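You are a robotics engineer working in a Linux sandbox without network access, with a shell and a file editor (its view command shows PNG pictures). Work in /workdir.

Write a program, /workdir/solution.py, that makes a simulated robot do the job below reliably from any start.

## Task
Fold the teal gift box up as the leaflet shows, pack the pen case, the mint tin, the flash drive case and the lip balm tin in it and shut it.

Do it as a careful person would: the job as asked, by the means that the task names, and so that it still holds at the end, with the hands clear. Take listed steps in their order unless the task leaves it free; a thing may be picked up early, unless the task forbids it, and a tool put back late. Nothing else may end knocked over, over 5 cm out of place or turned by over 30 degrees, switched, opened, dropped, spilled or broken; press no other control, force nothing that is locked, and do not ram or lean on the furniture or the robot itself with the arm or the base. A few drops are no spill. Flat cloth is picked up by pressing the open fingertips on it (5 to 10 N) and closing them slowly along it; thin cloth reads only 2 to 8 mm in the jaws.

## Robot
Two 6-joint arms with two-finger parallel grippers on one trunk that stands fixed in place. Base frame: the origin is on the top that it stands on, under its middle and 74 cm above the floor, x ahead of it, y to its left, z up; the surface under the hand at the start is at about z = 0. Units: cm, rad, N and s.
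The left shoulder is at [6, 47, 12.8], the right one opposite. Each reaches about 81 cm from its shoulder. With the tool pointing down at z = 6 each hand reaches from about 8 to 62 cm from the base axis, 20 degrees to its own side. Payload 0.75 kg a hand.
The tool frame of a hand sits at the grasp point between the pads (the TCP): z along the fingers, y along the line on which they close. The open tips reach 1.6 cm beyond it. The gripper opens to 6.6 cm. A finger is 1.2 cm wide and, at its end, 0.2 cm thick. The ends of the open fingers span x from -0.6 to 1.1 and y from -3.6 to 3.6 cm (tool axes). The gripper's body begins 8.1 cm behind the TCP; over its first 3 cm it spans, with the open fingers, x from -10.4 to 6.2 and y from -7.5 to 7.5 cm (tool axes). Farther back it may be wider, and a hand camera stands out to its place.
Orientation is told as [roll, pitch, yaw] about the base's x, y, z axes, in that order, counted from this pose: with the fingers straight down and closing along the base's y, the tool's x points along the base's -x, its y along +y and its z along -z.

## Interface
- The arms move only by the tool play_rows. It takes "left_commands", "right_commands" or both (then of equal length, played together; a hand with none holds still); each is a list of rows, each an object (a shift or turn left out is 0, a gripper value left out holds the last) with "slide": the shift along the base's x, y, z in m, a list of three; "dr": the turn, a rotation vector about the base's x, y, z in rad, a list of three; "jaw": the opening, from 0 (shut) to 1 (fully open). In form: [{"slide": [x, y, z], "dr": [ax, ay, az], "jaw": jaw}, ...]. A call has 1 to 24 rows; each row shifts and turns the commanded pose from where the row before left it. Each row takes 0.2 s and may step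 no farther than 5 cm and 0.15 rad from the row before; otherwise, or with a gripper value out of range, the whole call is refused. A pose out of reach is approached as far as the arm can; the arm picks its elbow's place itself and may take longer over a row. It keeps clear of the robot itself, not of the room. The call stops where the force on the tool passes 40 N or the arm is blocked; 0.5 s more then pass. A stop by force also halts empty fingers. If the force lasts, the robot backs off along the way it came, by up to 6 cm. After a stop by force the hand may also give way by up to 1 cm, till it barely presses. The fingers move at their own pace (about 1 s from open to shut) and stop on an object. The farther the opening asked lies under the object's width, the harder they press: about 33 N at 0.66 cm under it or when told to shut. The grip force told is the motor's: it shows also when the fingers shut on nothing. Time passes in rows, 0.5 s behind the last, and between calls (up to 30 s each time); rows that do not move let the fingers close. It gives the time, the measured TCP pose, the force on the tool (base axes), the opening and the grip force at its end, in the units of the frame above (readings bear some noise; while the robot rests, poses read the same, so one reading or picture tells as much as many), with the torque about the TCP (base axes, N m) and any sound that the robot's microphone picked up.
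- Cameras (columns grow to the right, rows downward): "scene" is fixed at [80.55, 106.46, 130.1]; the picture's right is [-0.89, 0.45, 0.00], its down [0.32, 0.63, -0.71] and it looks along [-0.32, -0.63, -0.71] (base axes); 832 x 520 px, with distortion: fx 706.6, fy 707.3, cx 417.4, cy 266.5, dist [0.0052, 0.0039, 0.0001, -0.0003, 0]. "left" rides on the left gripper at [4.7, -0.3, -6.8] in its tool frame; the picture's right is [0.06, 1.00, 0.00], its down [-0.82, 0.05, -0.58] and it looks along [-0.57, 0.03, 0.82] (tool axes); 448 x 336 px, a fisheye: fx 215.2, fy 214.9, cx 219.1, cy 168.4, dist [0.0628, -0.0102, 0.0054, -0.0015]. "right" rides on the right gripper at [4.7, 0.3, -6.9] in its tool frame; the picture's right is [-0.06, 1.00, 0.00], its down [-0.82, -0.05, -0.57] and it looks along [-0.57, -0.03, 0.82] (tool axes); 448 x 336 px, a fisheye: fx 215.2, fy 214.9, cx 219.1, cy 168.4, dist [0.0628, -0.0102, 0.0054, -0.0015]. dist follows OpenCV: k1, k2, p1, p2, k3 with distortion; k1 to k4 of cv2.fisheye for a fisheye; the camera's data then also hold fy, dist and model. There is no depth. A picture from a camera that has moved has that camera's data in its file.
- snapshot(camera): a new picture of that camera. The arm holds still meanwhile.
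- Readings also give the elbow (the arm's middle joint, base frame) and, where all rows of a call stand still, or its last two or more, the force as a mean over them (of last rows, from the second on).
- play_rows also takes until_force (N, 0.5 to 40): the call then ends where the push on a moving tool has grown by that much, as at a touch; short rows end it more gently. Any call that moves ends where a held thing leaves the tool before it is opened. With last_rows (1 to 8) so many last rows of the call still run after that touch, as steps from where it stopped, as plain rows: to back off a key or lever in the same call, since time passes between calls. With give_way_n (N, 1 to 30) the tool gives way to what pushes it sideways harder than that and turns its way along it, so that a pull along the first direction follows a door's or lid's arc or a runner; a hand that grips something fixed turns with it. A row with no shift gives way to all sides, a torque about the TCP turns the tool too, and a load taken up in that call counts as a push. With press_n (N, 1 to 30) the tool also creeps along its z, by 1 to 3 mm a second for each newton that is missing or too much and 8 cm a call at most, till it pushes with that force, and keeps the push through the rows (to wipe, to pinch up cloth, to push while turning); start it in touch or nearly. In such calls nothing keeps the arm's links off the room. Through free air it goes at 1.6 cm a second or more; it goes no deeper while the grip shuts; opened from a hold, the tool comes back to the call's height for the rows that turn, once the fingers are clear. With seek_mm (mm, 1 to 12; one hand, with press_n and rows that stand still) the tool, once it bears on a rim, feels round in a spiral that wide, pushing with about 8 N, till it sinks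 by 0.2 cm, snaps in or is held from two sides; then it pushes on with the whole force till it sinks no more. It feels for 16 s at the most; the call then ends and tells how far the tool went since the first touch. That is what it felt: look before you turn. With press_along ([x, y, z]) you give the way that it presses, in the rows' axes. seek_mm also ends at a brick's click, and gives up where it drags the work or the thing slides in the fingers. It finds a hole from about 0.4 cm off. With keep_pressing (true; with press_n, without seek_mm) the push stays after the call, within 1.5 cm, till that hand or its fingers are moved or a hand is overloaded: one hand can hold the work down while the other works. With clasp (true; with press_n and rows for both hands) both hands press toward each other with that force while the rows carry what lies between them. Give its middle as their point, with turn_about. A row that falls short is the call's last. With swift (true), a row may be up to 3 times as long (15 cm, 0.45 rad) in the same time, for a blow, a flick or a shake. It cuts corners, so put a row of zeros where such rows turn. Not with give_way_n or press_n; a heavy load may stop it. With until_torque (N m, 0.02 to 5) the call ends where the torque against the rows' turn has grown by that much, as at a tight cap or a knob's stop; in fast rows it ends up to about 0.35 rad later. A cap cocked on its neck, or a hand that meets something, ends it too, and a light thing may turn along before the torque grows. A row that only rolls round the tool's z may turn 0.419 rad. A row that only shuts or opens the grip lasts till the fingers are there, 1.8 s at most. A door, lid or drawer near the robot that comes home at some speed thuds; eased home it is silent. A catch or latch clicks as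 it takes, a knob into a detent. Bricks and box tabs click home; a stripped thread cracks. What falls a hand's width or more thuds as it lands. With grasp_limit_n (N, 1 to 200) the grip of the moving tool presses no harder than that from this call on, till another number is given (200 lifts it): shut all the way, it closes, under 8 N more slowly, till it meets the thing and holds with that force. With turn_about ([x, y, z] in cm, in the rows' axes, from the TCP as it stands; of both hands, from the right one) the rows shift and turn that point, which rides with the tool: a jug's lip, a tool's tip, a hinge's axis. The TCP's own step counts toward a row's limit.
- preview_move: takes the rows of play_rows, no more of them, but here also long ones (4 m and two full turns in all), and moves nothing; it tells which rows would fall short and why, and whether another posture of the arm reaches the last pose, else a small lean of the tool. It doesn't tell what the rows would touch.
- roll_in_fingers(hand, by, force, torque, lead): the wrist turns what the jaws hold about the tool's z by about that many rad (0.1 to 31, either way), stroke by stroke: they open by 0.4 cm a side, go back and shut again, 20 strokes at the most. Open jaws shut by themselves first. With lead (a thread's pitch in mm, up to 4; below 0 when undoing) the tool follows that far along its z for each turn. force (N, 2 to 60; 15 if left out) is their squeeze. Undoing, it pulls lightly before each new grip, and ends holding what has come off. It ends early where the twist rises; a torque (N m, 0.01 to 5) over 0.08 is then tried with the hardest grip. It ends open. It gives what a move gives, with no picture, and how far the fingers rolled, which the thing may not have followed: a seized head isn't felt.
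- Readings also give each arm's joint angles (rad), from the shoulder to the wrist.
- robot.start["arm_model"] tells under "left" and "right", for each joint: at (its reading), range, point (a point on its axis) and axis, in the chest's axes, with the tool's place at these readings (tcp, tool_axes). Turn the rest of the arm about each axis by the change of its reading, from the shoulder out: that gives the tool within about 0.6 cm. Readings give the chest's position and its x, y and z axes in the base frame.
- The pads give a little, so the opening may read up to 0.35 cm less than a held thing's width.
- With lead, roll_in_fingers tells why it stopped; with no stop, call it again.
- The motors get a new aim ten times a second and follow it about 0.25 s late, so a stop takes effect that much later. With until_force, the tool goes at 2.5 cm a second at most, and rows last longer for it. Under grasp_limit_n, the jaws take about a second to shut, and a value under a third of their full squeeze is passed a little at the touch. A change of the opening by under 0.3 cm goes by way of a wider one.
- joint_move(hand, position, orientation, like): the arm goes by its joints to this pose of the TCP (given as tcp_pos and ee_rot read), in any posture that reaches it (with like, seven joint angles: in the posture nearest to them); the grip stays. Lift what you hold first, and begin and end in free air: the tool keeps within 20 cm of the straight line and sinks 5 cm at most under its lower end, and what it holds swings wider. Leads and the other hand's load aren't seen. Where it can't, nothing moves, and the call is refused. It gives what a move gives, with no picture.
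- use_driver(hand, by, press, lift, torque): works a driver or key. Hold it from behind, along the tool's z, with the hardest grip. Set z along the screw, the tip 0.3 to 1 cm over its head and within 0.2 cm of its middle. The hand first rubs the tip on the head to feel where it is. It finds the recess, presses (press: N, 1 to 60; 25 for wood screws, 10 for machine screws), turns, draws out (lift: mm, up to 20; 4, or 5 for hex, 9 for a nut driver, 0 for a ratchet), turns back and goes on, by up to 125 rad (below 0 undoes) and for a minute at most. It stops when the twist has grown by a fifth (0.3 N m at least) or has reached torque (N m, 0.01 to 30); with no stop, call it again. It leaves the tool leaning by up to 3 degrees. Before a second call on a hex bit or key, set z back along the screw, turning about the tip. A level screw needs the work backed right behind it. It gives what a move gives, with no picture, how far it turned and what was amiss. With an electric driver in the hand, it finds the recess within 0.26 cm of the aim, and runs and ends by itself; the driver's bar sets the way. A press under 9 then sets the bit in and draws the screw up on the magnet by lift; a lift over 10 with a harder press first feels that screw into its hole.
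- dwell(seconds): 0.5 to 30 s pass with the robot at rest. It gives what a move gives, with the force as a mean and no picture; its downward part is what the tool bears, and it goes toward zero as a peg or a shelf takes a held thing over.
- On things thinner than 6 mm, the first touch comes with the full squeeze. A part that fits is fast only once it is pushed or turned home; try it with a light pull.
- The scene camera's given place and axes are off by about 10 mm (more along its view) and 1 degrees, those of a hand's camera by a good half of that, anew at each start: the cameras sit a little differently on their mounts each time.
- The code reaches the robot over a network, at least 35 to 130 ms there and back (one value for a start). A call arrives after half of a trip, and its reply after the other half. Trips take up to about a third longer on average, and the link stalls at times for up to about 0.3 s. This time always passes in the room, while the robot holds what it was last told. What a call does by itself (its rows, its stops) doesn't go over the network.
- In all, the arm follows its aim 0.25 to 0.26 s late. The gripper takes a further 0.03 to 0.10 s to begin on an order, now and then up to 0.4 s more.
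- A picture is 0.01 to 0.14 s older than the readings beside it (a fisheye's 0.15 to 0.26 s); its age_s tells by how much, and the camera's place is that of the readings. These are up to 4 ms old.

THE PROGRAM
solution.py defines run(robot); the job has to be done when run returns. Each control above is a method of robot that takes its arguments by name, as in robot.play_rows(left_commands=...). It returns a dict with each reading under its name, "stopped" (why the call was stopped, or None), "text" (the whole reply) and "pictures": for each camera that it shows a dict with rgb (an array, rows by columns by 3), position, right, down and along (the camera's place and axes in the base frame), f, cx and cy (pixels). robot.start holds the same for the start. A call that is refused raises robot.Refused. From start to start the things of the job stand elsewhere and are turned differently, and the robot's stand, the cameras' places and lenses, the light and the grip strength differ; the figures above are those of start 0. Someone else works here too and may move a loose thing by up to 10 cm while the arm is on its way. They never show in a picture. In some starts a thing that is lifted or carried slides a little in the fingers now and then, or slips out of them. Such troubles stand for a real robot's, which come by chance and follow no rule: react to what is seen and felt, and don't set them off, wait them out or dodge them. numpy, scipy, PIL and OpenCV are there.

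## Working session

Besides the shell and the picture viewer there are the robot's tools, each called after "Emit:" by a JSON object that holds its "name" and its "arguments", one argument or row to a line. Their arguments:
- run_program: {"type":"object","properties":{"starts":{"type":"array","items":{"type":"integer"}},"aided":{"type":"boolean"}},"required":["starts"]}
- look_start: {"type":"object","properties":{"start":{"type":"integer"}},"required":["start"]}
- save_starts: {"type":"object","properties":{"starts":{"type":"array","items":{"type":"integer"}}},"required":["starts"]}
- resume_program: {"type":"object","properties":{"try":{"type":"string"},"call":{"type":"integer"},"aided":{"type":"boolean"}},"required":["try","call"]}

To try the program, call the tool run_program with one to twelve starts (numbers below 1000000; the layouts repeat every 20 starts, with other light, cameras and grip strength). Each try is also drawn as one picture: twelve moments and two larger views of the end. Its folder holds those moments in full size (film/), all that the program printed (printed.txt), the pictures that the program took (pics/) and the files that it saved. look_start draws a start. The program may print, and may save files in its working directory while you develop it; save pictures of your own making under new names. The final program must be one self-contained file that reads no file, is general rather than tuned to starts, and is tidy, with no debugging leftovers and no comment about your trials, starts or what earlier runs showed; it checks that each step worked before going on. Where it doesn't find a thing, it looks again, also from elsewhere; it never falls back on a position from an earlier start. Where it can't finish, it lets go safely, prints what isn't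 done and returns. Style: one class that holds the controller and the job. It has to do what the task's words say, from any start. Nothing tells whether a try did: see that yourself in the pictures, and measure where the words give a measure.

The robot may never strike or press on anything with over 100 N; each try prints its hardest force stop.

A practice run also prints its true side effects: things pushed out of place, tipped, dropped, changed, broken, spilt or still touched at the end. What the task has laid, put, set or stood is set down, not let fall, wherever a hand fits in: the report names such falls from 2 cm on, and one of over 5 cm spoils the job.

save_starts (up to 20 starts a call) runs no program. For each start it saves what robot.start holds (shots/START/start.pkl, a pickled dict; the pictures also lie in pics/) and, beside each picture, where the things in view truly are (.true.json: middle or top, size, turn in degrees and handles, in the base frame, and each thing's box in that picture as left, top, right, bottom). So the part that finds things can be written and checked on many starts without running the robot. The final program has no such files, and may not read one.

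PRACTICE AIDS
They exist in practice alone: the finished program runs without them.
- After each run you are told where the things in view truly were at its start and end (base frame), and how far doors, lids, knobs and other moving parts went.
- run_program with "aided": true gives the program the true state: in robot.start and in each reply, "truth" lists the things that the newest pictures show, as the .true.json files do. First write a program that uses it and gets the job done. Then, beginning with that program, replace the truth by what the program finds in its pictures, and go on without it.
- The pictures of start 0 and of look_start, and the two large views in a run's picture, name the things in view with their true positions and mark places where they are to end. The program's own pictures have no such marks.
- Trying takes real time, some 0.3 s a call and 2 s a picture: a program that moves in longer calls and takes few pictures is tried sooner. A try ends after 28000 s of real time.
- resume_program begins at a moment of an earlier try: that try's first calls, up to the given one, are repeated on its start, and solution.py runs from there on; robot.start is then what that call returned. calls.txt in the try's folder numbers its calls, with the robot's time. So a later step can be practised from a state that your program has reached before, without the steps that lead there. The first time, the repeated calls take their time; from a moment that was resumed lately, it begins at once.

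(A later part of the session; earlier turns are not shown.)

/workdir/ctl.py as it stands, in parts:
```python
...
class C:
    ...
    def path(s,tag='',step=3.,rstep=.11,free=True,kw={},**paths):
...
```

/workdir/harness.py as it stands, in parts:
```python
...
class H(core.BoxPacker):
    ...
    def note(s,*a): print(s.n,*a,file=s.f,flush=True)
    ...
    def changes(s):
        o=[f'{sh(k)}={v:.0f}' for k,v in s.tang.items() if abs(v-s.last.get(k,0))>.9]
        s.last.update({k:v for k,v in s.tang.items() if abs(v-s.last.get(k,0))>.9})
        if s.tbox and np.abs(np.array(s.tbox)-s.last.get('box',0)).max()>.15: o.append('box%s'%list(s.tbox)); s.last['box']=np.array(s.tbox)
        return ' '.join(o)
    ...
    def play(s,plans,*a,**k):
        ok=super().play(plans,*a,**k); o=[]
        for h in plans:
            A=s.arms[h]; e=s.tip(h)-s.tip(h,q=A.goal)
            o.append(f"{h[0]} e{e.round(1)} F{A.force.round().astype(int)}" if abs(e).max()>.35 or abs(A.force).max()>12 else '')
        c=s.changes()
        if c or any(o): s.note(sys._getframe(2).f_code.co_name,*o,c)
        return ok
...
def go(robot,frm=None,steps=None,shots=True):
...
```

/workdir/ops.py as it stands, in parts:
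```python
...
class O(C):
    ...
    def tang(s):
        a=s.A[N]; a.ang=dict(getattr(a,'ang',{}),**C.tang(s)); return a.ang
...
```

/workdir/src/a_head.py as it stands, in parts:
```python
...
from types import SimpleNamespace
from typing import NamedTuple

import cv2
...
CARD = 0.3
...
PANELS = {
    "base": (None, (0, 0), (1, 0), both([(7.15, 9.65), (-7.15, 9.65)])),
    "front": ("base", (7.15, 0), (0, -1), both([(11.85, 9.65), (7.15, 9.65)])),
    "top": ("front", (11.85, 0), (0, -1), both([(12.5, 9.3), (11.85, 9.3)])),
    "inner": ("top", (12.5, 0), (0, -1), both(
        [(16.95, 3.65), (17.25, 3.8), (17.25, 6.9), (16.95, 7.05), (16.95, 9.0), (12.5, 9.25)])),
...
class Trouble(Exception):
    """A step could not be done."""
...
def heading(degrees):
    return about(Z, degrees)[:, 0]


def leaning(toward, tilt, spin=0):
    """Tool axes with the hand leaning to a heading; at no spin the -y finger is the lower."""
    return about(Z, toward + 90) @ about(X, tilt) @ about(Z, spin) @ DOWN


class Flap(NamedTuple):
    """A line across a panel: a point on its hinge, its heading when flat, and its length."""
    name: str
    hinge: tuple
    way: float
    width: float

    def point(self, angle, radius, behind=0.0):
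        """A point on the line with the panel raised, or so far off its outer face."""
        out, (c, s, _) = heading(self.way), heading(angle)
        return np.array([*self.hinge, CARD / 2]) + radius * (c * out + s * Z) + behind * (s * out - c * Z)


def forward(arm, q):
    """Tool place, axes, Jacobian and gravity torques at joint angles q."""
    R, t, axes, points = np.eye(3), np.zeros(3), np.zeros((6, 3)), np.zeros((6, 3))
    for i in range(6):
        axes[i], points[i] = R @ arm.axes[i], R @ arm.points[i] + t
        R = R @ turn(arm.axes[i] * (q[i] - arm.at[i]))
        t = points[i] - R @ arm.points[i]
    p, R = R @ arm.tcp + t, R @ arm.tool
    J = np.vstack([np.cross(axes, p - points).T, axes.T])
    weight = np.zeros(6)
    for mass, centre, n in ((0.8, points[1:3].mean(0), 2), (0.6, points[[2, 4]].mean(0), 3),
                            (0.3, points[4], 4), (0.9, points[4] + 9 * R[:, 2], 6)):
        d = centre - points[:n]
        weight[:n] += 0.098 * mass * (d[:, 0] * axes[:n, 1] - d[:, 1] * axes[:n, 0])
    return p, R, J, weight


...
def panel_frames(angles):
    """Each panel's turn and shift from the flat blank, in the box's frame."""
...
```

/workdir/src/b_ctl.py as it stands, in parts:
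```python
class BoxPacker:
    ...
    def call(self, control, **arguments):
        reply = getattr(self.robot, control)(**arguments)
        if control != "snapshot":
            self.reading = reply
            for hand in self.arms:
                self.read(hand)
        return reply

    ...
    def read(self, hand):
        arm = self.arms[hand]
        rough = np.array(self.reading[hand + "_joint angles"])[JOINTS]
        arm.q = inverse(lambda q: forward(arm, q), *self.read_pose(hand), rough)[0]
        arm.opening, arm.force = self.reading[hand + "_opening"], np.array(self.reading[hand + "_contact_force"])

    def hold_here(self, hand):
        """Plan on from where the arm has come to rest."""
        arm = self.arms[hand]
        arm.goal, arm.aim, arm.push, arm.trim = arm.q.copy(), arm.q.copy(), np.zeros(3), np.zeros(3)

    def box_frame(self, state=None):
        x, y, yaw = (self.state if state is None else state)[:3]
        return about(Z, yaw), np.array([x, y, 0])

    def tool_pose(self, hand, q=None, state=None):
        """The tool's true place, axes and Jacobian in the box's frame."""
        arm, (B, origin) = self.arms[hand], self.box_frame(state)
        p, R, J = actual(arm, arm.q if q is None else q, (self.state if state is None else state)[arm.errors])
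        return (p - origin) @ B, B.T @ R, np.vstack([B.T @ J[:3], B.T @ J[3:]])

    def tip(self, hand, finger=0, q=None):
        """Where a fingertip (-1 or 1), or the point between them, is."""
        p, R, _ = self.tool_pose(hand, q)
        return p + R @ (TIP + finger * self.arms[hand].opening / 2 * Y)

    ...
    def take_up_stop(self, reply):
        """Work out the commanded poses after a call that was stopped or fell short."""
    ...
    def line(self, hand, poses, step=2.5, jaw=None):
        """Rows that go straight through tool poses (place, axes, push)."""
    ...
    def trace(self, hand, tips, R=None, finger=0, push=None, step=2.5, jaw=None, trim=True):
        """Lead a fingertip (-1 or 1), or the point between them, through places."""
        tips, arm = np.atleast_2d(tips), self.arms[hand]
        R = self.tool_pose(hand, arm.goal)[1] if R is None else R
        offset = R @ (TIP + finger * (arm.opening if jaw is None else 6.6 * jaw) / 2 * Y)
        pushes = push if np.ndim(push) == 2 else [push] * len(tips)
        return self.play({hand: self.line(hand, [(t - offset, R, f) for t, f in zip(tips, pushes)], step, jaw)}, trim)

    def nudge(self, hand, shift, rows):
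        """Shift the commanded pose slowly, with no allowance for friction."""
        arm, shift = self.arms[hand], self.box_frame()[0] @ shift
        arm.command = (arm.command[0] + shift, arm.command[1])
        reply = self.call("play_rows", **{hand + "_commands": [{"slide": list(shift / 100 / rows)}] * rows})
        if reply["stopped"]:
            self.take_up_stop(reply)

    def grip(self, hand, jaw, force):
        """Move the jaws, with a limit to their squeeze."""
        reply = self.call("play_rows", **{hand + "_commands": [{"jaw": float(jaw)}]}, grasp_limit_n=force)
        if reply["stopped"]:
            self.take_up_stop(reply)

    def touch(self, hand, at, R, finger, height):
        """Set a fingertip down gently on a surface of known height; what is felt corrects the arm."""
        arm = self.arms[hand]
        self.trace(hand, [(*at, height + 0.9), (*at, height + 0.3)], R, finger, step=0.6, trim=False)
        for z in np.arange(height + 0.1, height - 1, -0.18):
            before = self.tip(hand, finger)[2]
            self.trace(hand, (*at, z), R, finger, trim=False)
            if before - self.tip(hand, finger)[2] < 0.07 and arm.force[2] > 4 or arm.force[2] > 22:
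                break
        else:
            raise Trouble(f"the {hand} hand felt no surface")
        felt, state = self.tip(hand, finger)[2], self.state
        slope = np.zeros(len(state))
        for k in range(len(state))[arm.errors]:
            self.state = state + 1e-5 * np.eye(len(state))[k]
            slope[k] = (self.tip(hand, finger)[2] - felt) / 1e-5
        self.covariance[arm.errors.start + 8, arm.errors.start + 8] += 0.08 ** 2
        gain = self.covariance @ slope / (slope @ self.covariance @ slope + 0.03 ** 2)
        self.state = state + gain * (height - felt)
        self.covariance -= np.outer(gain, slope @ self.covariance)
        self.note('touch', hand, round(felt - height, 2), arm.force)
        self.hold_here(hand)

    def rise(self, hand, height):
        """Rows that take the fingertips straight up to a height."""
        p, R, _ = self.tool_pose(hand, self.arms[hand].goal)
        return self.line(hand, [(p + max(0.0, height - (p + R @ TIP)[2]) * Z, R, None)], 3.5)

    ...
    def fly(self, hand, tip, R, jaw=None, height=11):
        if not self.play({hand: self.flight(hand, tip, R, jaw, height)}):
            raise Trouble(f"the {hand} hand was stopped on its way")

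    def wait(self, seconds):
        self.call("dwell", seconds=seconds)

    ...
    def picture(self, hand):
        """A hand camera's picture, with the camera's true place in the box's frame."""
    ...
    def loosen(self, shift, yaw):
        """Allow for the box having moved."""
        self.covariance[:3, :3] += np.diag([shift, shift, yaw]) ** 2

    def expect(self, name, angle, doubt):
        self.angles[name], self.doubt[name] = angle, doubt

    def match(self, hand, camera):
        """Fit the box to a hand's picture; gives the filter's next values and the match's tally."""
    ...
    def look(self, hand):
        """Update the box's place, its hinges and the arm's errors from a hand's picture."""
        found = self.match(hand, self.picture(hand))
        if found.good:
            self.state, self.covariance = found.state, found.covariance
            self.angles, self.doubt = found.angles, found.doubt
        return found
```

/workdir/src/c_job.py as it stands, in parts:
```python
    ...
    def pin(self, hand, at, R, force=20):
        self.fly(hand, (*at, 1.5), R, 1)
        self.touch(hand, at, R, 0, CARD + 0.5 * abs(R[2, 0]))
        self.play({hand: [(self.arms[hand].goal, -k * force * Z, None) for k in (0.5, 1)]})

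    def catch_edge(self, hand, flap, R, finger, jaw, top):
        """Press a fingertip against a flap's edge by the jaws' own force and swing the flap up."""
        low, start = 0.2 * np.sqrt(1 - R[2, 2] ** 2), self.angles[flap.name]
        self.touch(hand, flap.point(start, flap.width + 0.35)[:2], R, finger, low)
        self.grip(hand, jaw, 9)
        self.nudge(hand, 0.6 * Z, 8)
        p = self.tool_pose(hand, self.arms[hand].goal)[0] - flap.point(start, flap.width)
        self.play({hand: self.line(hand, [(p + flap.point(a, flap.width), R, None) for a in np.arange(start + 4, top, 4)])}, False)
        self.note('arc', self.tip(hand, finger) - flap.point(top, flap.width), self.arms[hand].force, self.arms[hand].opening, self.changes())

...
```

Emit:
{"name": "resume_program", "arguments": {
  "try": "015_start6",
  "call": 15,
  "aided": true
}}

```text
start 6: the program ran to its end; ended at 294 s after 104 calls; force stops 0; side effects: gift box is still touched; picture: runs/024_start6/film.png
truly, at the start (base frame, cm): teal gift box middle [20.0, -17.0, 0.2], turned 90.0 degrees; pen case middle [23.3, 23.2, 1.4], turned -73.0 degrees; teal gift box inside top [19.8, -17.0, 0.3], turned 90.0 degrees; mint tin middle [14.9, 25.2, 1.3], turned -73.0 degrees; flash drive case middle [17.4, 16.9, 1.4], turned -73.0 degrees; lip balm tin middle [8.8, 18.8, 1.4], turned -73.0 degrees; teal gift box right front ear middle [29.7, -5.0, 0.2], turned to -0.0 degrees (shut 90.0, open 0.0); teal gift box inner wall middle [34.8, -17.0, 0.2], turned to 0.0 degrees (shut 90.0, open 0.0); teal gift box wall top middle [32.2, -17.0, 0.2], turned to -0.0 degrees (shut 90.0, open 0.0); teal gift box front wall middle [29.5, -17.0, 0.2], turned to -0.0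 degrees (shut 90.0, open 0.0); teal gift box right side middle [20.0, -5.0, 0.2], turned to 0.0 degrees (shut 90.0, open 0.0); gift tray middle [15.7, 20.9, 0.6], turned -73.0 degrees; teal gift box right back ear middle [10.5, -5.0, 0.2], turned to 0.0 degrees (shut 90.0, open 0.0); teal gift box left front ear middle [29.7, -29.0, 0.2], turned to -0.0 degrees (shut 90.0, open 0.0); teal gift box back wall middle [10.4, -17.0, 0.2], turned to -0.0 degrees (shut 90.0, open 0.0); teal gift box left side middle [20.0, -29.0, 0.2], turned to 0.0 degrees (shut 90.0, open 0.0)
truly, at the end (base frame, cm): teal gift box middle [19.7, -16.7, 0.2], turned 90.0 degrees; pen case middle [23.3, 23.2, 1.4], turned -73.0 degrees; teal gift box inside top [19.5, -16.7, 0.3], turned 90.0 degrees; mint tin middle [14.9, 25.2, 1.3], turned -73.0 degrees; flash drive case middle [17.4, 16.9, 1.4], turned -73.0 degrees; lip balm tin middle [8.8, 18.8, 1.4], turned -73.0 degrees; teal gift box right side middle [19.7, -6.4, 2.4], turned to 74.7 degrees (shut 90.0, open 0.0); teal gift box left side middle [19.7, -27.2, 2.4], turned to 69.4 degrees (shut 90.0, open 0.0); teal gift box right front ear middle [29.4, -6.4, 2.4], turned to 0.0 degrees (shut 90.0, open 0.0); teal gift box right back ear middle [10.2, -6.4, 2.4], turned to 0.0 degrees (shut 90.0, open 0.0); teal gift box left front ear middle [29.4, -27.2, 2.4], turned to -0.0 degrees (shut 90.0, open 0.0); teal gift box front wall middle [29.2, -16.7, 0.2], turned to 0.0 degrees (shut 90.0, open 0.0); teal gift box left back ear middle [10.2, -27.2, 2.3], turned to 0.0 degrees (shut 90.0, open 0.0); teal gift box back wall middle [10.2, -16.7, 0.2], turned to 0.0 degrees (shut 90.0, open 0.0); teal gift box wall top middle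 [31.9, -16.7, 0.2], turned to -0.0 degrees (shut 90.0, open 0.0); teal gift box inner wall middle [34.5, -16.7, 0.2], turned to -0.0 degrees (shut 90.0, open 0.0)
truly, parts that move: teal gift box right front ear turns from 90 (shut) to 0 (open) degrees: -0 at the start, -0 to -0 on the way, 0 at the end; teal gift box inner wall turns from 90 (shut) to 0 (open) degrees: 0 at the start, 0 to 0 on the way, -0 at the end; teal gift box wall top turns from 90 (shut) to 0 (open) degrees: -0 at the start, -0 to -0 on the way, -0 at the end; teal gift box front wall turns from 90 (shut) to 0 (open) degrees: -0 at the start, -0 to -0 on the way, 0 at the end; teal gift box right side turns from 90 (shut) to 0 (open) degrees: 0 at the start, 0 to 126 on the way, 74.7 at the end; teal gift box right back ear turns from 90 (shut) to 0 (open) degrees: 0 at the start, 0 to 0 on the way, 0 at the end; teal gift box left front ear turns from 90 (shut) to 0 (open) degrees: -0 at the start, -0 to -0 on the way, -0 at the end; teal gift box back wall turns from 90 (shut) to 0 (open) degrees: -0 at the start, -0 to 0.1 on the way, 0 at the end
```

```bash
cd /workdir && ./L | grep -v " touch . e"
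```

```text
## runs/024_start6
15 ===== side_near 18.8
19 touch left 0.16 [ 0.9 -2.8  8.7]
20 side_near l e[-0.  0. -0.] F[ 1 -5 18] 
23 look r  102/114 d [-0.05  0.07  0.04] 
26 touch right 0.14 [-0.7 -1.4 14.7]
29 arc [-0.23  1.63  0.34] [ 0.   0.6 -5.1] 2.31 
33 look r  100/114 d [ 0.11 -0.11  0.05] s-=1~2(0)
37 touch right 0.03 [-1.7 -4.3 21.4]
40 lift r e[-0.2 -0.9 -0.4] F[ -2 -14  -1] s-=35
40 arc [-0.24 -0.05 -0.28] [ -2.  -14.1  -1.3] 3.97 
42 lift  s-=12
44 look r  101/116 d [ 0.01 -0.05  0.03] s-=13~2(12)
48 touch right 0.04 [-0.4 -1.1  9.5]
51 bend r e[-0.3 -0.4 -0. ] F[-2 -3 -8] s-=62 box[19.9, -16.8, 0.2, 90.0, 0]
51 arc [-0.21  0.69 -0.93] [-2.2 -3.2 -7.7] 3.43 
52 bend  s-=119
53 wait s-=121
54 bend  s-=70
56 look r  106/114 d [ 0.01  0.02 -0.02] s-=71~2(70)
56 ===== side_far 93.0
57 side_far  box[19.8, -16.3, 0.2, 90.0, 0]
58 pin r e[-0.2  0.3  0.4] F[1 1 3] 
62 touch right -0.04 [-0.5 -1.4 11.4]
63 side_far r e[-0. -0. -0.] F[ 5  6 13] 
66 look l  124/128 d [ 0.1  -0.65  0.08] 
69 touch left 0.14 [ 0.1  1.6 13.8]
72 lift  s+=1 box[19.8, -16.6, 0.2, 90.0, 0]
72 arc [ 0.05 -1.81  0.06] [-0.7  2.9  0.1] 1.61 
76 look l  119/124 d [0.06 0.29 0.08] s+=2~2(1)
80 touch left 0.06 [ 0.2  0.8 10.8]
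83 lift l e[ 0.1  1.1 -1. ] F[-5 25  0] s+=25
83 arc [ 0.04  0.51 -1.14] [-5.3 25.2  0.3] 4.22 
85 lift  s+=6
87 look l  109/119 d [-0.03  0.05  0.04] s+=6~2(6)
91 touch left 0.07 [-1.1  4.7 11.7]
94 bend l e[ 0.1  0.3 -0.2] F[-3 12 -1] s+=63
94 arc [ 0.14 -0.69 -0.43] [-3.4 12.4 -1.4] 3.39 
95 bend l e[0.2 0.1 0.1] F[-3 13 -1] s+=122
96 wait s+=123
97 bend  s+=71
99 look l  118/129 d [ 0.01 -0.02  0.02] s+=72~2(71)
99 ===== exp 172.9
100 exp l e[0.2 0.1 0.2] F[-2 12  0] s+=120
101 wait s+=124
102 exp  s+=73
103 wait 
104 exp l e[0.2 0.2 0.1] F[-2 12  1] s+=121
105 wait s+=126
106 exp  s+=75
107 wait 
108 exp l e[0.1 0.1 0.2] F[-2 13  1] s+=121
109 wait s+=124
110 exp  s+=75
111 wait 
112 exp l e[0.  0.1 0.2] F[-2 13  0] s+=121
113 wait 
114 exp  s+=75
115 wait 
116 exp l e[-0.   0.1  0.3] F[-3 13  2] s+=120
117 wait 
118 exp  s+=75
119 wait 
119 ===== end 294.1
```

```bash
cd /workdir && cat > solution.py <<'E'
import sys; sys.path.insert(0,'/workdir')
import harness, numpy as np
from core import *
def trial(s,hand,flap,way,spin,finger,tilt,lim,mode):
    A=s.arms[hand]; R=leaning(way,tilt,spin); low=.2*np.sin(np.radians(abs(tilt))); out=heading(flap.way)
    edge=flap.point(0,flap.width); jaw0,jaw1=(1,0)
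    if mode=='open': finger=-finger; jaw0,jaw1,low=.15,1,0
    s.trace(hand,edge+.9*out+2.5*Z,R,finger,jaw=jaw0)
    s.loosen(.15,.5); s.look(hand)
    s.touch(hand,(edge+(.55 if mode=='open' else .35)*out)[:2],R,finger,low); fz=A.force[2]; b0=s.tbox[1]
    s.grip(hand,jaw1,lim); r=(s.tip(hand,finger)-edge)@out; f=A.force.round(); o=A.opening
    if mode=='jump':
        s.nudge(hand,.6*Z,8); p=s.tool_pose(hand,A.goal)[0]
        s.play({hand:s.line(hand,[(p+k*.33*Z,R,None) for k in (1,2,3)])},False)
    for _ in range(5):
        if s.tip(hand,finger)[2]>.45: break
        s.nudge(hand,.6*Z,6)
    z=s.tip(hand,finger)[2]; th=s.tang[flap.name]
    s.note('TRIAL',hand,mode,tilt,lim,'fz %.0f r %.2f'%(fz,r),f,o,'-> z %.2f th %.1f h %.2f'%(z,th,z-4.7*np.sin(np.radians(th))),A.force.round(),A.opening,'box %.1f'%(s.tbox[1]-b0))
    s.grip(hand,jaw0,200)
V=[(13,9,'jump'),(13,9,'slow'),(7,9,'jump'),(13,12,'jump'),(-2,9,'open')]
def exp(s):
    N,F=s.near,s.far
    s.pin(F, (1, 4), leaning(90, 20, -90))
    s.fly(N,(3,-12,3),leaning(-90,13))
    for v in V*3: trial(s,N,Flap('side-', (3, -9.65), -90, 4.7),-90,0,-1,*v)
    s.fly(F, (0, 14, 11), leaning(90, 13, 180))
    s.pin(N, (0, -4), leaning(-90, 12, -90))
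    for v in V*3: trial(s,F,Flap('side+', (0, 9.65), 90, 4.7),90,180,1,*v)
harness.H.exp=exp
def run(robot): harness.go(robot,('015_start6','side_near'),['exp'],False)
E
```

```text
(no output)
```

Emit:
{"name": "resume_program", "arguments": {
  "try": "015_start6",
  "call": 15,
  "aided": true
}}

```text
start 6: the program ran to its end; ended at 283 s after 195 calls; force stops 7, the hardest at 70 N; side effects: gift box is still touched; picture: runs/025_start6/film.png
truly, at the start (base frame, cm): teal gift box middle [20.0, -17.0, 0.2], turned 90.0 degrees; pen case middle [23.3, 23.2, 1.4], turned -73.0 degrees; teal gift box inside top [19.8, -17.0, 0.3], turned 90.0 degrees; mint tin middle [14.9, 25.2, 1.3], turned -73.0 degrees; flash drive case middle [17.4, 16.9, 1.4], turned -73.0 degrees; lip balm tin middle [8.8, 18.8, 1.4], turned -73.0 degrees; teal gift box right front ear middle [29.7, -5.0, 0.2], turned to -0.0 degrees (shut 90.0, open 0.0); teal gift box inner wall middle [34.8, -17.0, 0.2], turned to 0.0 degrees (shut 90.0, open 0.0); teal gift box wall top middle [32.2, -17.0, 0.2], turned to -0.0 degrees (shut 90.0, open 0.0); teal gift box front wall middle [29.5, -17.0, 0.2], turned to -0.0 degrees (shut 90.0, open 0.0); teal gift box right side middle [20.0, -5.0, 0.2], turned to 0.0 degrees (shut 90.0, open 0.0); gift tray middle [15.7, 20.9, 0.6], turned -73.0 degrees; teal gift box right back ear middle [10.5, -5.0, 0.2], turned to 0.0 degrees (shut 90.0, open 0.0); teal gift box left front ear middle [29.7, -29.0, 0.2], turned to -0.0 degrees (shut 90.0, open 0.0); teal gift box back wall middle [10.4, -17.0, 0.2], turned to -0.0 degrees (shut 90.0, open 0.0); teal gift box left side middle [20.0, -29.0, 0.2], turned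 to 0.0 degrees (shut 90.0, open 0.0)
truly, at the end (base frame, cm): teal gift box middle [19.2, -13.3, 0.2], turned 93.0 degrees; pen case middle [23.3, 23.2, 1.4], turned -73.0 degrees; teal gift box inside top [19.1, -13.3, 0.3], turned 93.0 degrees; mint tin middle [14.9, 25.2, 1.3], turned -73.0 degrees; flash drive case middle [17.4, 16.9, 1.4], turned -73.0 degrees; lip balm tin middle [8.8, 18.8, 1.4], turned -73.0 degrees; teal gift box right side middle [18.7, -1.3, 0.2], turned to 0.0 degrees (shut 90.0, open 0.0); teal gift box left side middle [19.8, -25.3, 0.2], turned to 0.1 degrees (shut 90.0, open 0.0); teal gift box right front ear middle [28.4, -0.9, 0.2], turned to 0.0 degrees (shut 90.0, open 0.0); teal gift box left front ear middle [29.5, -24.9, 0.2], turned to 0.0 degrees (shut 90.0, open 0.0); teal gift box left back ear middle [10.3, -25.7, 0.2], turned to 0.1 degrees (shut 90.0, open 0.0); teal gift box front wall middle [28.8, -12.9, 0.2], turned to 0.0 degrees (shut 90.0, open 0.0); teal gift box right back ear middle [9.2, -1.8, 0.2], turned to 0.0 degrees (shut 90.0, open 0.0); teal gift box back wall middle [9.7, -13.8, 0.2], turned to 0.1 degrees (shut 90.0, open 0.0); teal gift box wall top middle [31.4, -12.8, 0.2], turned to -0.0 degrees (shut 90.0, open 0.0); teal gift box inner wall middle [34.1, -12.6, 0.2], turned to -0.0 degrees (shut 90.0, open 0.0)
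truly, parts that move: teal gift box right front ear turns from 90 (shut) to 0 (open) degrees: -0 at the start, -0 to -0 on the way, 0 at the end; teal gift box inner wall turns from 90 (shut) to 0 (open) degrees: 0 at the start, 0 to 0 on the way, -0 at the end; teal gift box wall top turns from 90 (shut) to 0 (open) degrees: -0 at the start, -0 to -0 on the way, -0 at the end; teal gift box front wall turns from 90 (shut) to 0 (open) degrees: -0 at the start, -0 to -0 on the way, 0 at the end; teal gift box right side turns from 90 (shut) to 0 (open) degrees: 0 at the start, 0 to 0 on the way, 0 at the end; teal gift box right back ear turns from 90 (shut) to 0 (open) degrees: 0 at the start, 0 to 0 on the way, 0 at the end; teal gift box left front ear turns from 90 (shut) to 0 (open) degrees: -0 at the start, -0 to -0 on the way, 0 at the end; teal gift box back wall turns from 90 (shut) to 0 (open) degrees: -0 at the start, -0 to 0.1 on the way, 0.1 at the end
```

```bash
cd /workdir && ./L | grep -E "TRIAL|TXT|TROUBLE|Error|BAD"
```

```text
29 TRIAL right jump 13 9 fz 12 r -0.16 [  0. -14.  20.] 4.51 -> z 1.01 th 12.1 h 0.03 [  0. -11.  -8.] 3.61 box 0.3
41 TRIAL right slow 13 9 fz 20 r 0.32 [ -4. -17.  28.] 5.52 -> z 0.70 th 7.6 h 0.08 [  2. -11.  -7.] 3.21 box 0.1
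51   TXT ['stopped in row 1 (right hand): the force on the tool passed its limit at 44 N (the readings are from after the stop); the commanded pose is now the measured one']
53 TRIAL right jump 7 9 fz 24 r 0.29 [-1.  0.  5.] 6.07 -> z 1.33 th 0.1 h 1.32 [-0. -2. -5.] 5.96 box 0.0
62   TXT ['stopped in row 1 (right hand): the force on the tool passed its limit at 45 N (the readings are from after the stop); the commanded pose is now the measured one']
64 TRIAL right jump 13 12 fz 19 r 0.47 [-1.  7.  6.] 6.19 -> z 1.20 th 0.1 h 1.20 [-1. -1. -5.] 4.98 box 0.0
68 look r BAD 13/13 d [-0.02  0.04  0.  ] 
73   TXT ['stopped in row 1 (right hand): the force on the tool passed its limit at 65 N (the readings are from after the stop); the commanded pose is now the measured one']
75 TRIAL right open -2 9 fz 18 r 0.28 [-3. -8.  9.] 3.05 -> z 0.69 th 0.1 h 0.68 [ 0. -2. -6.] 1.69 box 0.0
86 TRIAL right jump 13 9 fz 21 r 0.05 [ -5. -17.  26.] 5.31 -> z 1.76 th -0.0 h 1.76 [-1. -0. -6.] 1.75 box 1.2
90 look r BAD 29/120 d [-0.02 -0.06 -0.01] 
96   TXT ['stopped in row 1 (right hand): the force on the tool passed its limit at 47 N (the readings are from after the stop); the commanded pose is now the measured one']
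98 TRIAL right slow 13 9 fz 27 r -0.07 [-3.  1.  4.] 5.91 -> z 0.63 th -0.0 h 0.63 [-0.  0. -5.] 5.63 box 0.0
110 TRIAL right jump 7 9 fz 27 r 0.24 [ -6. -13.  29.] 5.41 -> z 1.51 th -0.0 h 1.51 [-1. -1. -5.] 2.02 box 1.2
114 look r BAD 17/116 d [-0.02 -0.03  0.02] 
121 TRIAL right jump 13 12 fz 13 r -2.60 [ 0. -1.  2.] 0.0 -> z 2.08 th -0.0 h 2.08 [-1. -1. -6.] 0.0 box 0.5
125 look r BAD 0/12 d [0. 0. 0.] 
131   TXT ['stopped in row 1 (right hand): the force on the tool passed its limit at 67 N (the readings are from after the stop); the commanded pose is now the measured one']
133 TRIAL right open -2 9 fz 21 r 0.68 [-2. -2. -0.] 2.51 -> z 0.59 th -0.0 h 0.59 [-1.  0. -5.] 2.05 box 0.0
137 look r BAD 17/117 d [-0.06 -0.08  0.01] 
143   TXT ['stopped in row 1 (right hand): the force on the tool passed its limit at 44 N (the readings are from after the stop); the commanded pose is now the measured one']
145 TRIAL right jump 13 9 fz 27 r 0.11 [-2.  2.  5.] 5.74 -> z 1.21 th -0.0 h 1.21 [-0.  0. -6.] 5.57 box 0.0
149 look r BAD 17/113 d [-0.07 -0.05  0.02] 
154 TRIAL right slow 13 9 fz 5 r -2.85 [-2. -2.  0.] 0.02 -> z 0.59 th -0.0 h 0.59 [-2. -2.  0.] 0.02 box 0.0
158 look r BAD 15/99 d [-0.09 -0.11  0.01] 
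167 TRIAL right jump 7 9 fz 20 r 0.14 [ -2. -14.  24.] 5.28 -> z 1.70 th -0.0 h 1.70 [ 0. -0. -4.] 1.38 box 0.0
171 look r BAD 17/117 d [-0.13 -0.11  0.02] 
179 TRIAL right jump 13 12 fz 22 r -2.69 [-1. -2.  3.] 0.0 -> z 2.07 th -0.0 h 2.07 [ 0. -0. -6.] 0.0 box 0.3
183 look r BAD 0/12 d [0. 0. 0.] 
189   TXT ['stopped in row 1 (right hand): the force on the tool passed its limit at 70 N (the readings are from after the stop); the commanded pose is now the measured one']
191 TRIAL right open -2 9 fz 24 r 0.28 [-2. -2.  0.] 3.02 -> z 0.63 th -0.0 h 0.63 [-1. -1. -5.] 1.83 box 0.0
202 look l BAD 28/143 d [ 0.84 -0.35  0.01] 
210 TROUBLE the left hand felt no surface
```

```bash
cd /workdir && python - <<'E'
s=open('src/b_ctl.py').read()
a=s.index('    def nudge('); b=s.index('    def grip(')
s=s[:a]+'''    def nudge(self, hand, shifts):
        """Shift the commanded pose row by row, with no allowance for friction."""
        arm, shifts = self.arms[hand], np.array(shifts) @ self.box_frame()[0].T
        arm.command = (arm.command[0] + shifts.sum(0), arm.command[1])
        reply = self.call("play_rows", **{hand + "_commands": [{"slide": list(s / 100)} for s in shifts]})
        if reply["stopped"]:
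            self.take_up_stop(reply)

    def lighten(self, hand, force):
        """Rest on what is touched with little force, ready to rise."""
        arm = self.arms[hand]
        arm.drift = np.sign(np.linalg.solve(forward(arm, arm.q)[2], np.r_[Z, 0, 0, 0]))
        arm.aim = arm.q + forward(arm, arm.q)[2][2] * -force / 100 / STIFFNESS
        self.play({hand: [(arm.q, -force * Z, None)]})

'''+s[b:]
s=s.replace('''        for z in np.arange(height + 0.1, height - 1, -0.18):''','''        for z in np.arange(height + 0.15, height - 1, -0.13):''')
s=s.replace('''< 0.07 and arm.force[2] > 4 or arm.force[2] > 22:''','''< 0.05 and arm.force[2] > 4 or arm.force[2] > 11:''')
s=s.replace('''        found = self.match(hand, self.picture(hand))
        if found.good:''','''        camera = self.picture(hand)
        found = self.match(hand, camera)
        if not found.good:
            self.loosen(1.0, 3.0)
            found = self.match(hand, camera)
        if found.good:''')
open('src/b_ctl.py','w').write(s)
E
cat > solution.py <<'E'
import sys; sys.path.insert(0,'/workdir')
import harness, numpy as np
from core import *
def trial(s,hand,flap,way,spin,finger,tilt,lim,mode):
    A=s.arms[hand]; R=leaning(way,tilt,spin); low=.2*np.sin(np.radians(abs(tilt))); out=heading(flap.way)
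    edge=flap.point(0,flap.width); jaw0,jaw1=(1,0)
    s.trace(hand,edge+.9*out+2.5*Z,R,finger,jaw=jaw0)
    s.loosen(.15,.5); s.look(hand)
    s.touch(hand,(edge+.35*out)[:2],R,finger,low); fz=A.force[2]; b0=s.tbox[1]
    s.lighten(hand,3); fl=A.force[2]; zl=s.tip(hand,finger)[2]-low
    s.grip(hand,jaw1,lim); r=(s.tip(hand,finger)-edge)@out; f=A.force.round(); o=A.opening; zg=s.tip(hand,finger)[2]-low
    s.nudge(hand,[.08*Z]*8+[.2*Z]*2)
    for _ in range(5):
        if s.tip(hand,finger)[2]>.4: break
        s.nudge(hand,[.2*Z]*2)
    z=s.tip(hand,finger)[2]; th=s.tang[flap.name]
    s.note('TRIAL',hand[0],tilt,lim,'fz %.0f %.0f zl %.2f zg %.2f r %.2f'%(fz,fl,zl,zg,r),f,o,'->',_,'z %.2f th %.1f h %.2f'%(z,th,z-4.7*np.sin(np.radians(th))),A.force.round(),A.opening,'box %.1f'%(s.tbox[1]-b0))
    s.grip(hand,jaw0,200); s.hold_here(hand)
    if not s.arms[s.near if hand==s.far else s.far].push.any(): raise Trouble('pin')
V=[(13,7.5,''),(13,9,''),(8,7.5,''),(20,7.5,'')]
def exp(s):
    N,F=s.near,s.far
    s.pin(F, (1, 4), leaning(90, 20, -90))
    s.fly(N,(3,-12,3),leaning(-90,13))
    for v in V*3: trial(s,N,Flap('side-', (3, -9.65), -90, 4.7),-90,0,-1,*v)
    s.fly(F, (0, 14, 11), leaning(90, 13, 180))
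    s.pin(N, (0, -4), leaning(-90, 12, -90))
    for v in V*3: trial(s,F,Flap('side+', (0, 9.65), 90, 4.7),90,180,1,*v)
harness.H.exp=exp
def run(robot): harness.go(robot,('015_start6','side_near'),['exp'],False)
E
```

```text
(no output)
```

Emit:
{"name": "resume_program", "arguments": {
  "try": "015_start6",
  "call": 15,
  "aided": true
}}

```text
start 6: the program ran to its end; ended at 443 s after 280 calls; force stops 0; side effects: gift box is still touched; picture: runs/026_start6/film.png
truly, at the start (base frame, cm): teal gift box middle [20.0, -17.0, 0.2], turned 90.0 degrees; pen case middle [23.3, 23.2, 1.4], turned -73.0 degrees; teal gift box inside top [19.8, -17.0, 0.3], turned 90.0 degrees; mint tin middle [14.9, 25.2, 1.3], turned -73.0 degrees; flash drive case middle [17.4, 16.9, 1.4], turned -73.0 degrees; lip balm tin middle [8.8, 18.8, 1.4], turned -73.0 degrees; teal gift box right front ear middle [29.7, -5.0, 0.2], turned to -0.0 degrees (shut 90.0, open 0.0); teal gift box inner wall middle [34.8, -17.0, 0.2], turned to 0.0 degrees (shut 90.0, open 0.0); teal gift box wall top middle [32.2, -17.0, 0.2], turned to -0.0 degrees (shut 90.0, open 0.0); teal gift box front wall middle [29.5, -17.0, 0.2], turned to -0.0 degrees (shut 90.0, open 0.0); teal gift box right side middle [20.0, -5.0, 0.2], turned to 0.0 degrees (shut 90.0, open 0.0); gift tray middle [15.7, 20.9, 0.6], turned -73.0 degrees; teal gift box right back ear middle [10.5, -5.0, 0.2], turned to 0.0 degrees (shut 90.0, open 0.0); teal gift box left front ear middle [29.7, -29.0, 0.2], turned to -0.0 degrees (shut 90.0, open 0.0); teal gift box back wall middle [10.4, -17.0, 0.2], turned to -0.0 degrees (shut 90.0, open 0.0); teal gift box left side middle [20.0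, -29.0, 0.2], turned to 0.0 degrees (shut 90.0, open 0.0)
truly, at the end (base frame, cm): teal gift box middle [19.5, -16.6, 0.2], turned 88.0 degrees; pen case middle [23.3, 23.2, 1.4], turned -73.0 degrees; teal gift box inside top [19.4, -16.6, 0.3], turned 88.0 degrees; mint tin middle [14.9, 25.2, 1.3], turned -73.0 degrees; flash drive case middle [17.4, 16.9, 1.4], turned -73.0 degrees; lip balm tin middle [8.8, 18.8, 1.4], turned -73.0 degrees; teal gift box right side middle [19.9, -4.6, 0.2], turned to 1.0 degrees (shut 90.0, open 0.0); teal gift box left side middle [19.2, -28.6, 0.2], turned to 0.1 degrees (shut 90.0, open 0.0); teal gift box right front ear middle [29.7, -4.9, 0.2], turned to -0.0 degrees (shut 90.0, open 0.0); teal gift box right back ear middle [10.5, -4.3, 0.2], turned to 0.1 degrees (shut 90.0, open 0.0); teal gift box front wall middle [29.1, -16.9, 0.2], turned to 0.0 degrees (shut 90.0, open 0.0); teal gift box back wall middle [10.0, -16.3, 0.2], turned to 0.1 degrees (shut 90.0, open 0.0); teal gift box left front ear middle [28.9, -28.9, 0.2], turned to 0.1 degrees (shut 90.0, open 0.0); teal gift box left back ear middle [9.7, -28.3, 0.2], turned to 0.1 degrees (shut 90.0, open 0.0); teal gift box wall top middle [31.8, -17.0, 0.2], turned to -0.0 degrees (shut 90.0, open 0.0); teal gift box inner wall middle [34.4, -17.1, 0.2], turned to -0.0 degrees (shut 90.0, open 0.0)
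truly, parts that move: teal gift box right front ear turns from 90 (shut) to 0 (open) degrees: -0 at the start, -0 to -0 on the way, -0 at the end; teal gift box inner wall turns from 90 (shut) to 0 (open) degrees: 0 at the start, 0 to 0 on the way, -0 at the end; teal gift box wall top turns from 90 (shut) to 0 (open) degrees: -0 at the start, -0 to -0 on the way, -0 at the end; teal gift box front wall turns from 90 (shut) to 0 (open) degrees: -0 at the start, -0 to -0 on the way, 0 at the end; teal gift box right side turns from 90 (shut) to 0 (open) degrees: 0 at the start, 0 to 5.7 on the way, 1 at the end; teal gift box right back ear turns from 90 (shut) to 0 (open) degrees: 0 at the start, 0 to 0.1 on the way, 0.1 at the end; teal gift box left front ear turns from 90 (shut) to 0 (open) degrees: -0 at the start, -0 to 0.1 on the way, 0.1 at the end; teal gift box back wall turns from 90 (shut) to 0 (open) degrees: -0 at the start, -0 to 0.1 on the way, 0.1 at the end
```

```bash
cd /workdir && ./L | grep -E "TRIAL|TXT|TROUBLE|Error|BAD"
```

```text
32 TRIAL r 13 7.5 fz 21 -4 zl -0.01 zg 0.24 r -0.14 [ 1. -9. -3.] 4.83 -> 0 z 1.06 th 9.8 h 0.26 [ 1. -9. -7.] 3.89 box 0.1
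43 TRIAL r 13 9 fz 13 -5 zl -0.01 zg 0.26 r -0.15 [ 4. -9. -1.] 4.49 -> 0 z 1.14 th 10.6 h 0.28 [  4. -10.  -7.] 3.81 box 0.1
54 TRIAL r 8 7.5 fz 13 -3 zl -0.01 zg 0.10 r -0.03 [ 1. -7. -2.] 5.03 -> 0 z 0.79 th 8.8 h 0.07 [  2. -11.  -7.] 4.09 box 0.0
65 TRIAL r 20 7.5 fz 16 -5 zl 0.01 zg 1.27 r -2.72 [ 1.  0. -2.] 0.01 -> 0 z 2.05 th 0.0 h 2.05 [-0.  0. -5.] 0.01 box 0.0
77 TRIAL r 13 7.5 fz 14 -4 zl 0.04 zg 0.24 r -0.12 [ 3. -8. -1.] 4.77 -> 0 z 0.93 th 8.3 h 0.25 [  3. -10.  -6.] 3.98 box 0.1
88 TRIAL r 13 9 fz 13 -2 zl -0.02 zg 0.20 r -0.06 [ -0. -11.  -1.] 4.48 -> 0 z 1.31 th 0.0 h 1.31 [-0. -1. -6.] 2.66 box 0.0
99 TRIAL r 8 7.5 fz 14 -5 zl -0.00 zg 0.15 r -0.05 [ 3. -7. -2.] 4.61 -> 0 z 0.88 th 7.5 h 0.26 [ 3. -9. -5.] 3.81 box 0.0
110 TRIAL r 20 7.5 fz 9 -4 zl -0.01 zg 1.10 r -2.64 [ 3.  2. -2.] 0.0 -> 0 z 2.02 th 0.0 h 2.02 [-0. -1. -6.] 0.0 box 0.0
122 TRIAL r 13 7.5 fz 17 -1 zl -0.01 zg 0.19 r -0.06 [ 2. -9. -1.] 4.51 -> 0 z 1.05 th 9.2 h 0.30 [ 2. -9. -6.] 3.84 box 0.0
133 TRIAL r 13 9 fz 12 -1 zl 0.11 zg 0.25 r -0.10 [  4. -11.  -1.] 3.92 -> 0 z 1.34 th 0.6 h 1.29 [ 1. -1. -5.] 2.61 box 0.1
145 TRIAL r 8 7.5 fz 20 -1 zl -0.01 zg 0.04 r -0.03 [  1. -10.  -2.] 5.08 -> 0 z 0.82 th 9.6 h 0.03 [ 3. -8. -7.] 4.04 box 0.0
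155 TRIAL r 20 7.5 fz 14 -5 zl -0.02 zg 1.23 r -2.57 [ 3.  1. -3.] 0.01 -> 0 z 1.98 th 0.0 h 1.98 [-1. -0. -5.] 0.01 box 0.0
172 TRIAL l 13 7.5 fz 5 -2 zl -0.00 zg 0.14 r -0.14 [-0. 10. -1.] 4.42 -> 0 z 1.10 th 1.1 h 1.01 [ 1.  1. -4.] 3.34 box -0.1
183 TRIAL l 13 9 fz 10 -2 zl 0.01 zg 0.15 r -0.09 [-1.  8. -2.] 4.28 -> 0 z 1.23 th 1.1 h 1.14 [ 2. -4. -2.] 2.67 box 0.0
194 TRIAL l 8 7.5 fz 8 -2 zl 0.07 zg 0.24 r -0.16 [ 0.  6. -0.] 4.7 -> 0 z 0.54 th 3.2 h 0.28 [-0.  7. -4.] 3.84 box -0.1
205 TRIAL l 20 7.5 fz 11 -3 zl -0.01 zg 1.41 r -2.82 [ 2. -2. -2.] 0.0 -> 0 z 1.74 th 0.2 h 1.72 [ 1.  0. -4.] 0.0 box 0.0
216 TRIAL l 13 7.5 fz 9 -3 zl 0.08 zg 1.06 r -2.91 [ 1. -2. -2.] 0.03 -> 0 z 1.26 th 0.2 h 1.25 [-0.  0. -4.] 0.03 box 0.0
227 TRIAL l 13 9 fz 7 -3 zl -0.01 zg 0.97 r -2.65 [ 0.  2. -2.] 0.0 -> 0 z 1.39 th 0.0 h 1.39 [-0.  0. -4.] 0.0 box 0.0
237 TRIAL l 8 7.5 fz 7 -1 zl 0.05 zg 0.09 r -0.08 [-0.  6. -2.] 4.25 -> 0 z 0.41 th 4.4 h 0.05 [-0. 12. -4.] 3.47 box 0.0
248 TRIAL l 20 7.5 fz 11 -2 zl 0.04 zg 1.34 r -2.72 [ 2. -5. -2.] 0.0 -> 0 z 1.59 th 0.4 h 1.56 [ 0.  0. -4.] 0.0 box 0.0
258 TRIAL l 13 7.5 fz 9 -2 zl 0.00 zg 0.12 r -0.09 [-1.  8. -2.] 4.43 -> 0 z 0.55 th 3.2 h 0.29 [-1. 13. -4.] 3.76 box 0.0
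271 TRIAL l 13 9 fz 10 -2 zl -0.00 zg 0.11 r -0.05 [2. 4. 0.] 3.96 -> 0 z 0.48 th 2.8 h 0.25 [-0. 13. -3.] 3.45 box -0.1
282 TRIAL l 8 7.5 fz 6 -2 zl 0.05 zg 0.09 r -0.05 [-1.  7. -2.] 4.15 -> 1 z 0.52 th 5.7 h 0.05 [ 0.  8. -5.] 3.47 box 0.0
294 TRIAL l 20 7.5 fz 14 -2 zl -0.00 zg 0.23 r -0.05 [ 1.  8. -1.] 4.24 -> 0 z 0.55 th 3.3 h 0.28 [ 0. 12. -4.] 3.63 box 0.0
```

```bash
cd /workdir && python - <<'E'
s=open('src/a_head.py').read()
a=s.index('class Flap('); b=s.index('def forward(')
s=s[:a]+s[b:]
s=s.replace("from typing import NamedTuple\n","")
open('src/a_head.py','w').write(s)
s=open('src/c_job.py').read()
a=s.index('    def catch_edge(')
s=s[:a]+'''    def spot(self, name, at, angle=None, behind=0.0):
        """Where a point of the flat blank is with its panel at an angle, or so far off its outer face."""
        angles = angle if isinstance(angle, dict) else {} if angle is None else {name: angle}
        R, shift = panel_frames({**self.angles, **angles})[name]
        return R @ [*at, CARD / 2 - behind] + shift

    def outward(self, name):
        axis = PANELS[name][2]
        return np.array([-axis[1], axis[0], 0.0])

    def catch_edge(self, hand, jaw, path):
        """Press a fingertip against an edge by the jaws' own force and take the edge along a path."""
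        self.grip(hand, jaw, 7.5)
        self.nudge(hand, [0.08 * Z] * 8 + list(np.diff(path, axis=0)))
        self.note('arc', self.arms[hand].force, self.arms[hand].opening, self.changes())

    def lift(self, hand, name, edge, R, finger, swing=None):
        swing = swing or (lambda a: {name: a})
        out, low = self.outward(name), 0.2 * np.sqrt(1 - R[2, 2] ** 2)
        above = self.spot(name, edge, swing(0)) + out + 2.5 * Z
        self.fly(hand, above - finger * 3.3 * R[:, 1], R, 1)
        for _ in range(6):
            self.loosen(0.2, 0.7); self.look(hand)
            if self.spot(name, edge)[2] > 0.55:
                return
            self.touch(hand, (self.spot(name, edge) + 0.35 * out)[:2], R, finger, low)
            self.lighten(hand, 6)
            self.catch_edge(hand, 0, [self.spot(name, edge, swing(a)) for a in range(4, 41, 4)])
            self.grip(hand, 1, 200)
            self.trace(hand, [above + Z, above], R, finger, step=1)
            for hinge, angle in swing(10).items():
                self.expect(hinge, angle, 0.8 * angle)
        raise Trouble("could not lift the " + name)

    def bend(self, hand, name, edge, R, finger, top=126, hold=5):
        out, start = self.outward(name), self.angles[name]
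        under = self.spot(name, edge) + 0.35 * out
        self.trace(hand, [under + 0.5 * out + Z, (*under[:2], max(0.15, under[2] - 1))], R, finger, step=0.7)
        self.catch_edge(hand, 0.5, [self.spot(name, edge, a) for a in np.linspace(start, 55, 9)])
        inside = edge - 1.1 * out[:2]
        self.trace(hand, [self.spot(name, inside, a, 0.2) for a in np.linspace(65, top, 7)], R, finger, step=1, trim=False)
        self.wait(hold)
        self.trace(hand, [self.spot(name, inside, a, 0.2) for a in np.linspace(top, 55, 5)] + [self.spot(name, edge, 55) + 4 * Z], R, finger)
        self.expect(name, 0.6 * (top - 5), 10); self.loosen(0.2, 0.7); self.look(hand)

    def ear(self, hand, name, R, top=135):
        su, sv = 1 if 'front' in name else -1, 1 if '+' in name else -1
        at = lambda a: self.spot(name, (11 * su, 12.6 * sv), a, 0.7)
        self.fly(hand, at(-18), R, 0, 8)
        self.trace(hand, [at(a) for a in np.linspace(-18, top, 10)], step=1.2, trim=False)
        self.wait(1)
        self.trace(hand, [at(a) for a in np.linspace(top, 55, 4)] + [at(55) + 5 * Z])
        self.expect(name, 0.6 * (top - 10), 12)

    def side_near(self):
        N, F = self.near, self.far
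        self.pin(F, (1, 4), leaning(90, 20, -90))
        self.lift(N, 'side-', (2, -14.35), leaning(-90, 9.5), -1)
        self.bend(N, 'side-', (2, -14.35), leaning(-90, 13), -1)

    def side_far(self):
        N, F = self.near, self.far
        self.fly(F, (0, 14, 11), leaning(90, 15, 180))
        self.pin(N, (0, -4), leaning(-90, 12, -90))
        self.lift(F, 'side+', (0, 14.35), leaning(90, 9.5, 180), 1)
        self.bend(F, 'side+', (0, 14.35), leaning(90, 16, 180), 1)

    def ears_far(self):
        N, F = self.near, self.far
        self.ear(F, 'back ear+', leaning(60, 20, 180)); self.ear(F, 'front ear+', leaning(100, 20, 180))

    def ears_near(self):
        N, F = self.near, self.far
        self.fly(N, (0, -14, 11), leaning(-90, 12)); self.loosen(0.2, 0.7); self.look(N)
        self.pin(F, (-3.5, 3.5), leaning(90, 20, -90))
        self.ear(N, 'back ear-', leaning(-30, 10, 60)); self.ear(N, 'front ear-', leaning(-90, 10))
        self.fly(N, (6, -10, 10), leaning(-90, 12), 1); self.loosen(0.2, 0.7); self.look(N)

    def front_up(self):
        N, F = self.near, self.far
        self.lift(N, 'inner', (16.95, -1), leaning(0, 9.5), -1, lambda a: {'top': a / 2, 'inner': a / 2})

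    STEPS = 'find_blank side_near side_far ears_far ears_near front_up'.split()
'''
open('src/c_job.py','w').write(s)
E
cat > solution.py <<'E'
import sys; sys.path.insert(0,'/workdir')
import harness
def run(robot): harness.go(robot)
E
```

```text
(no output)
```

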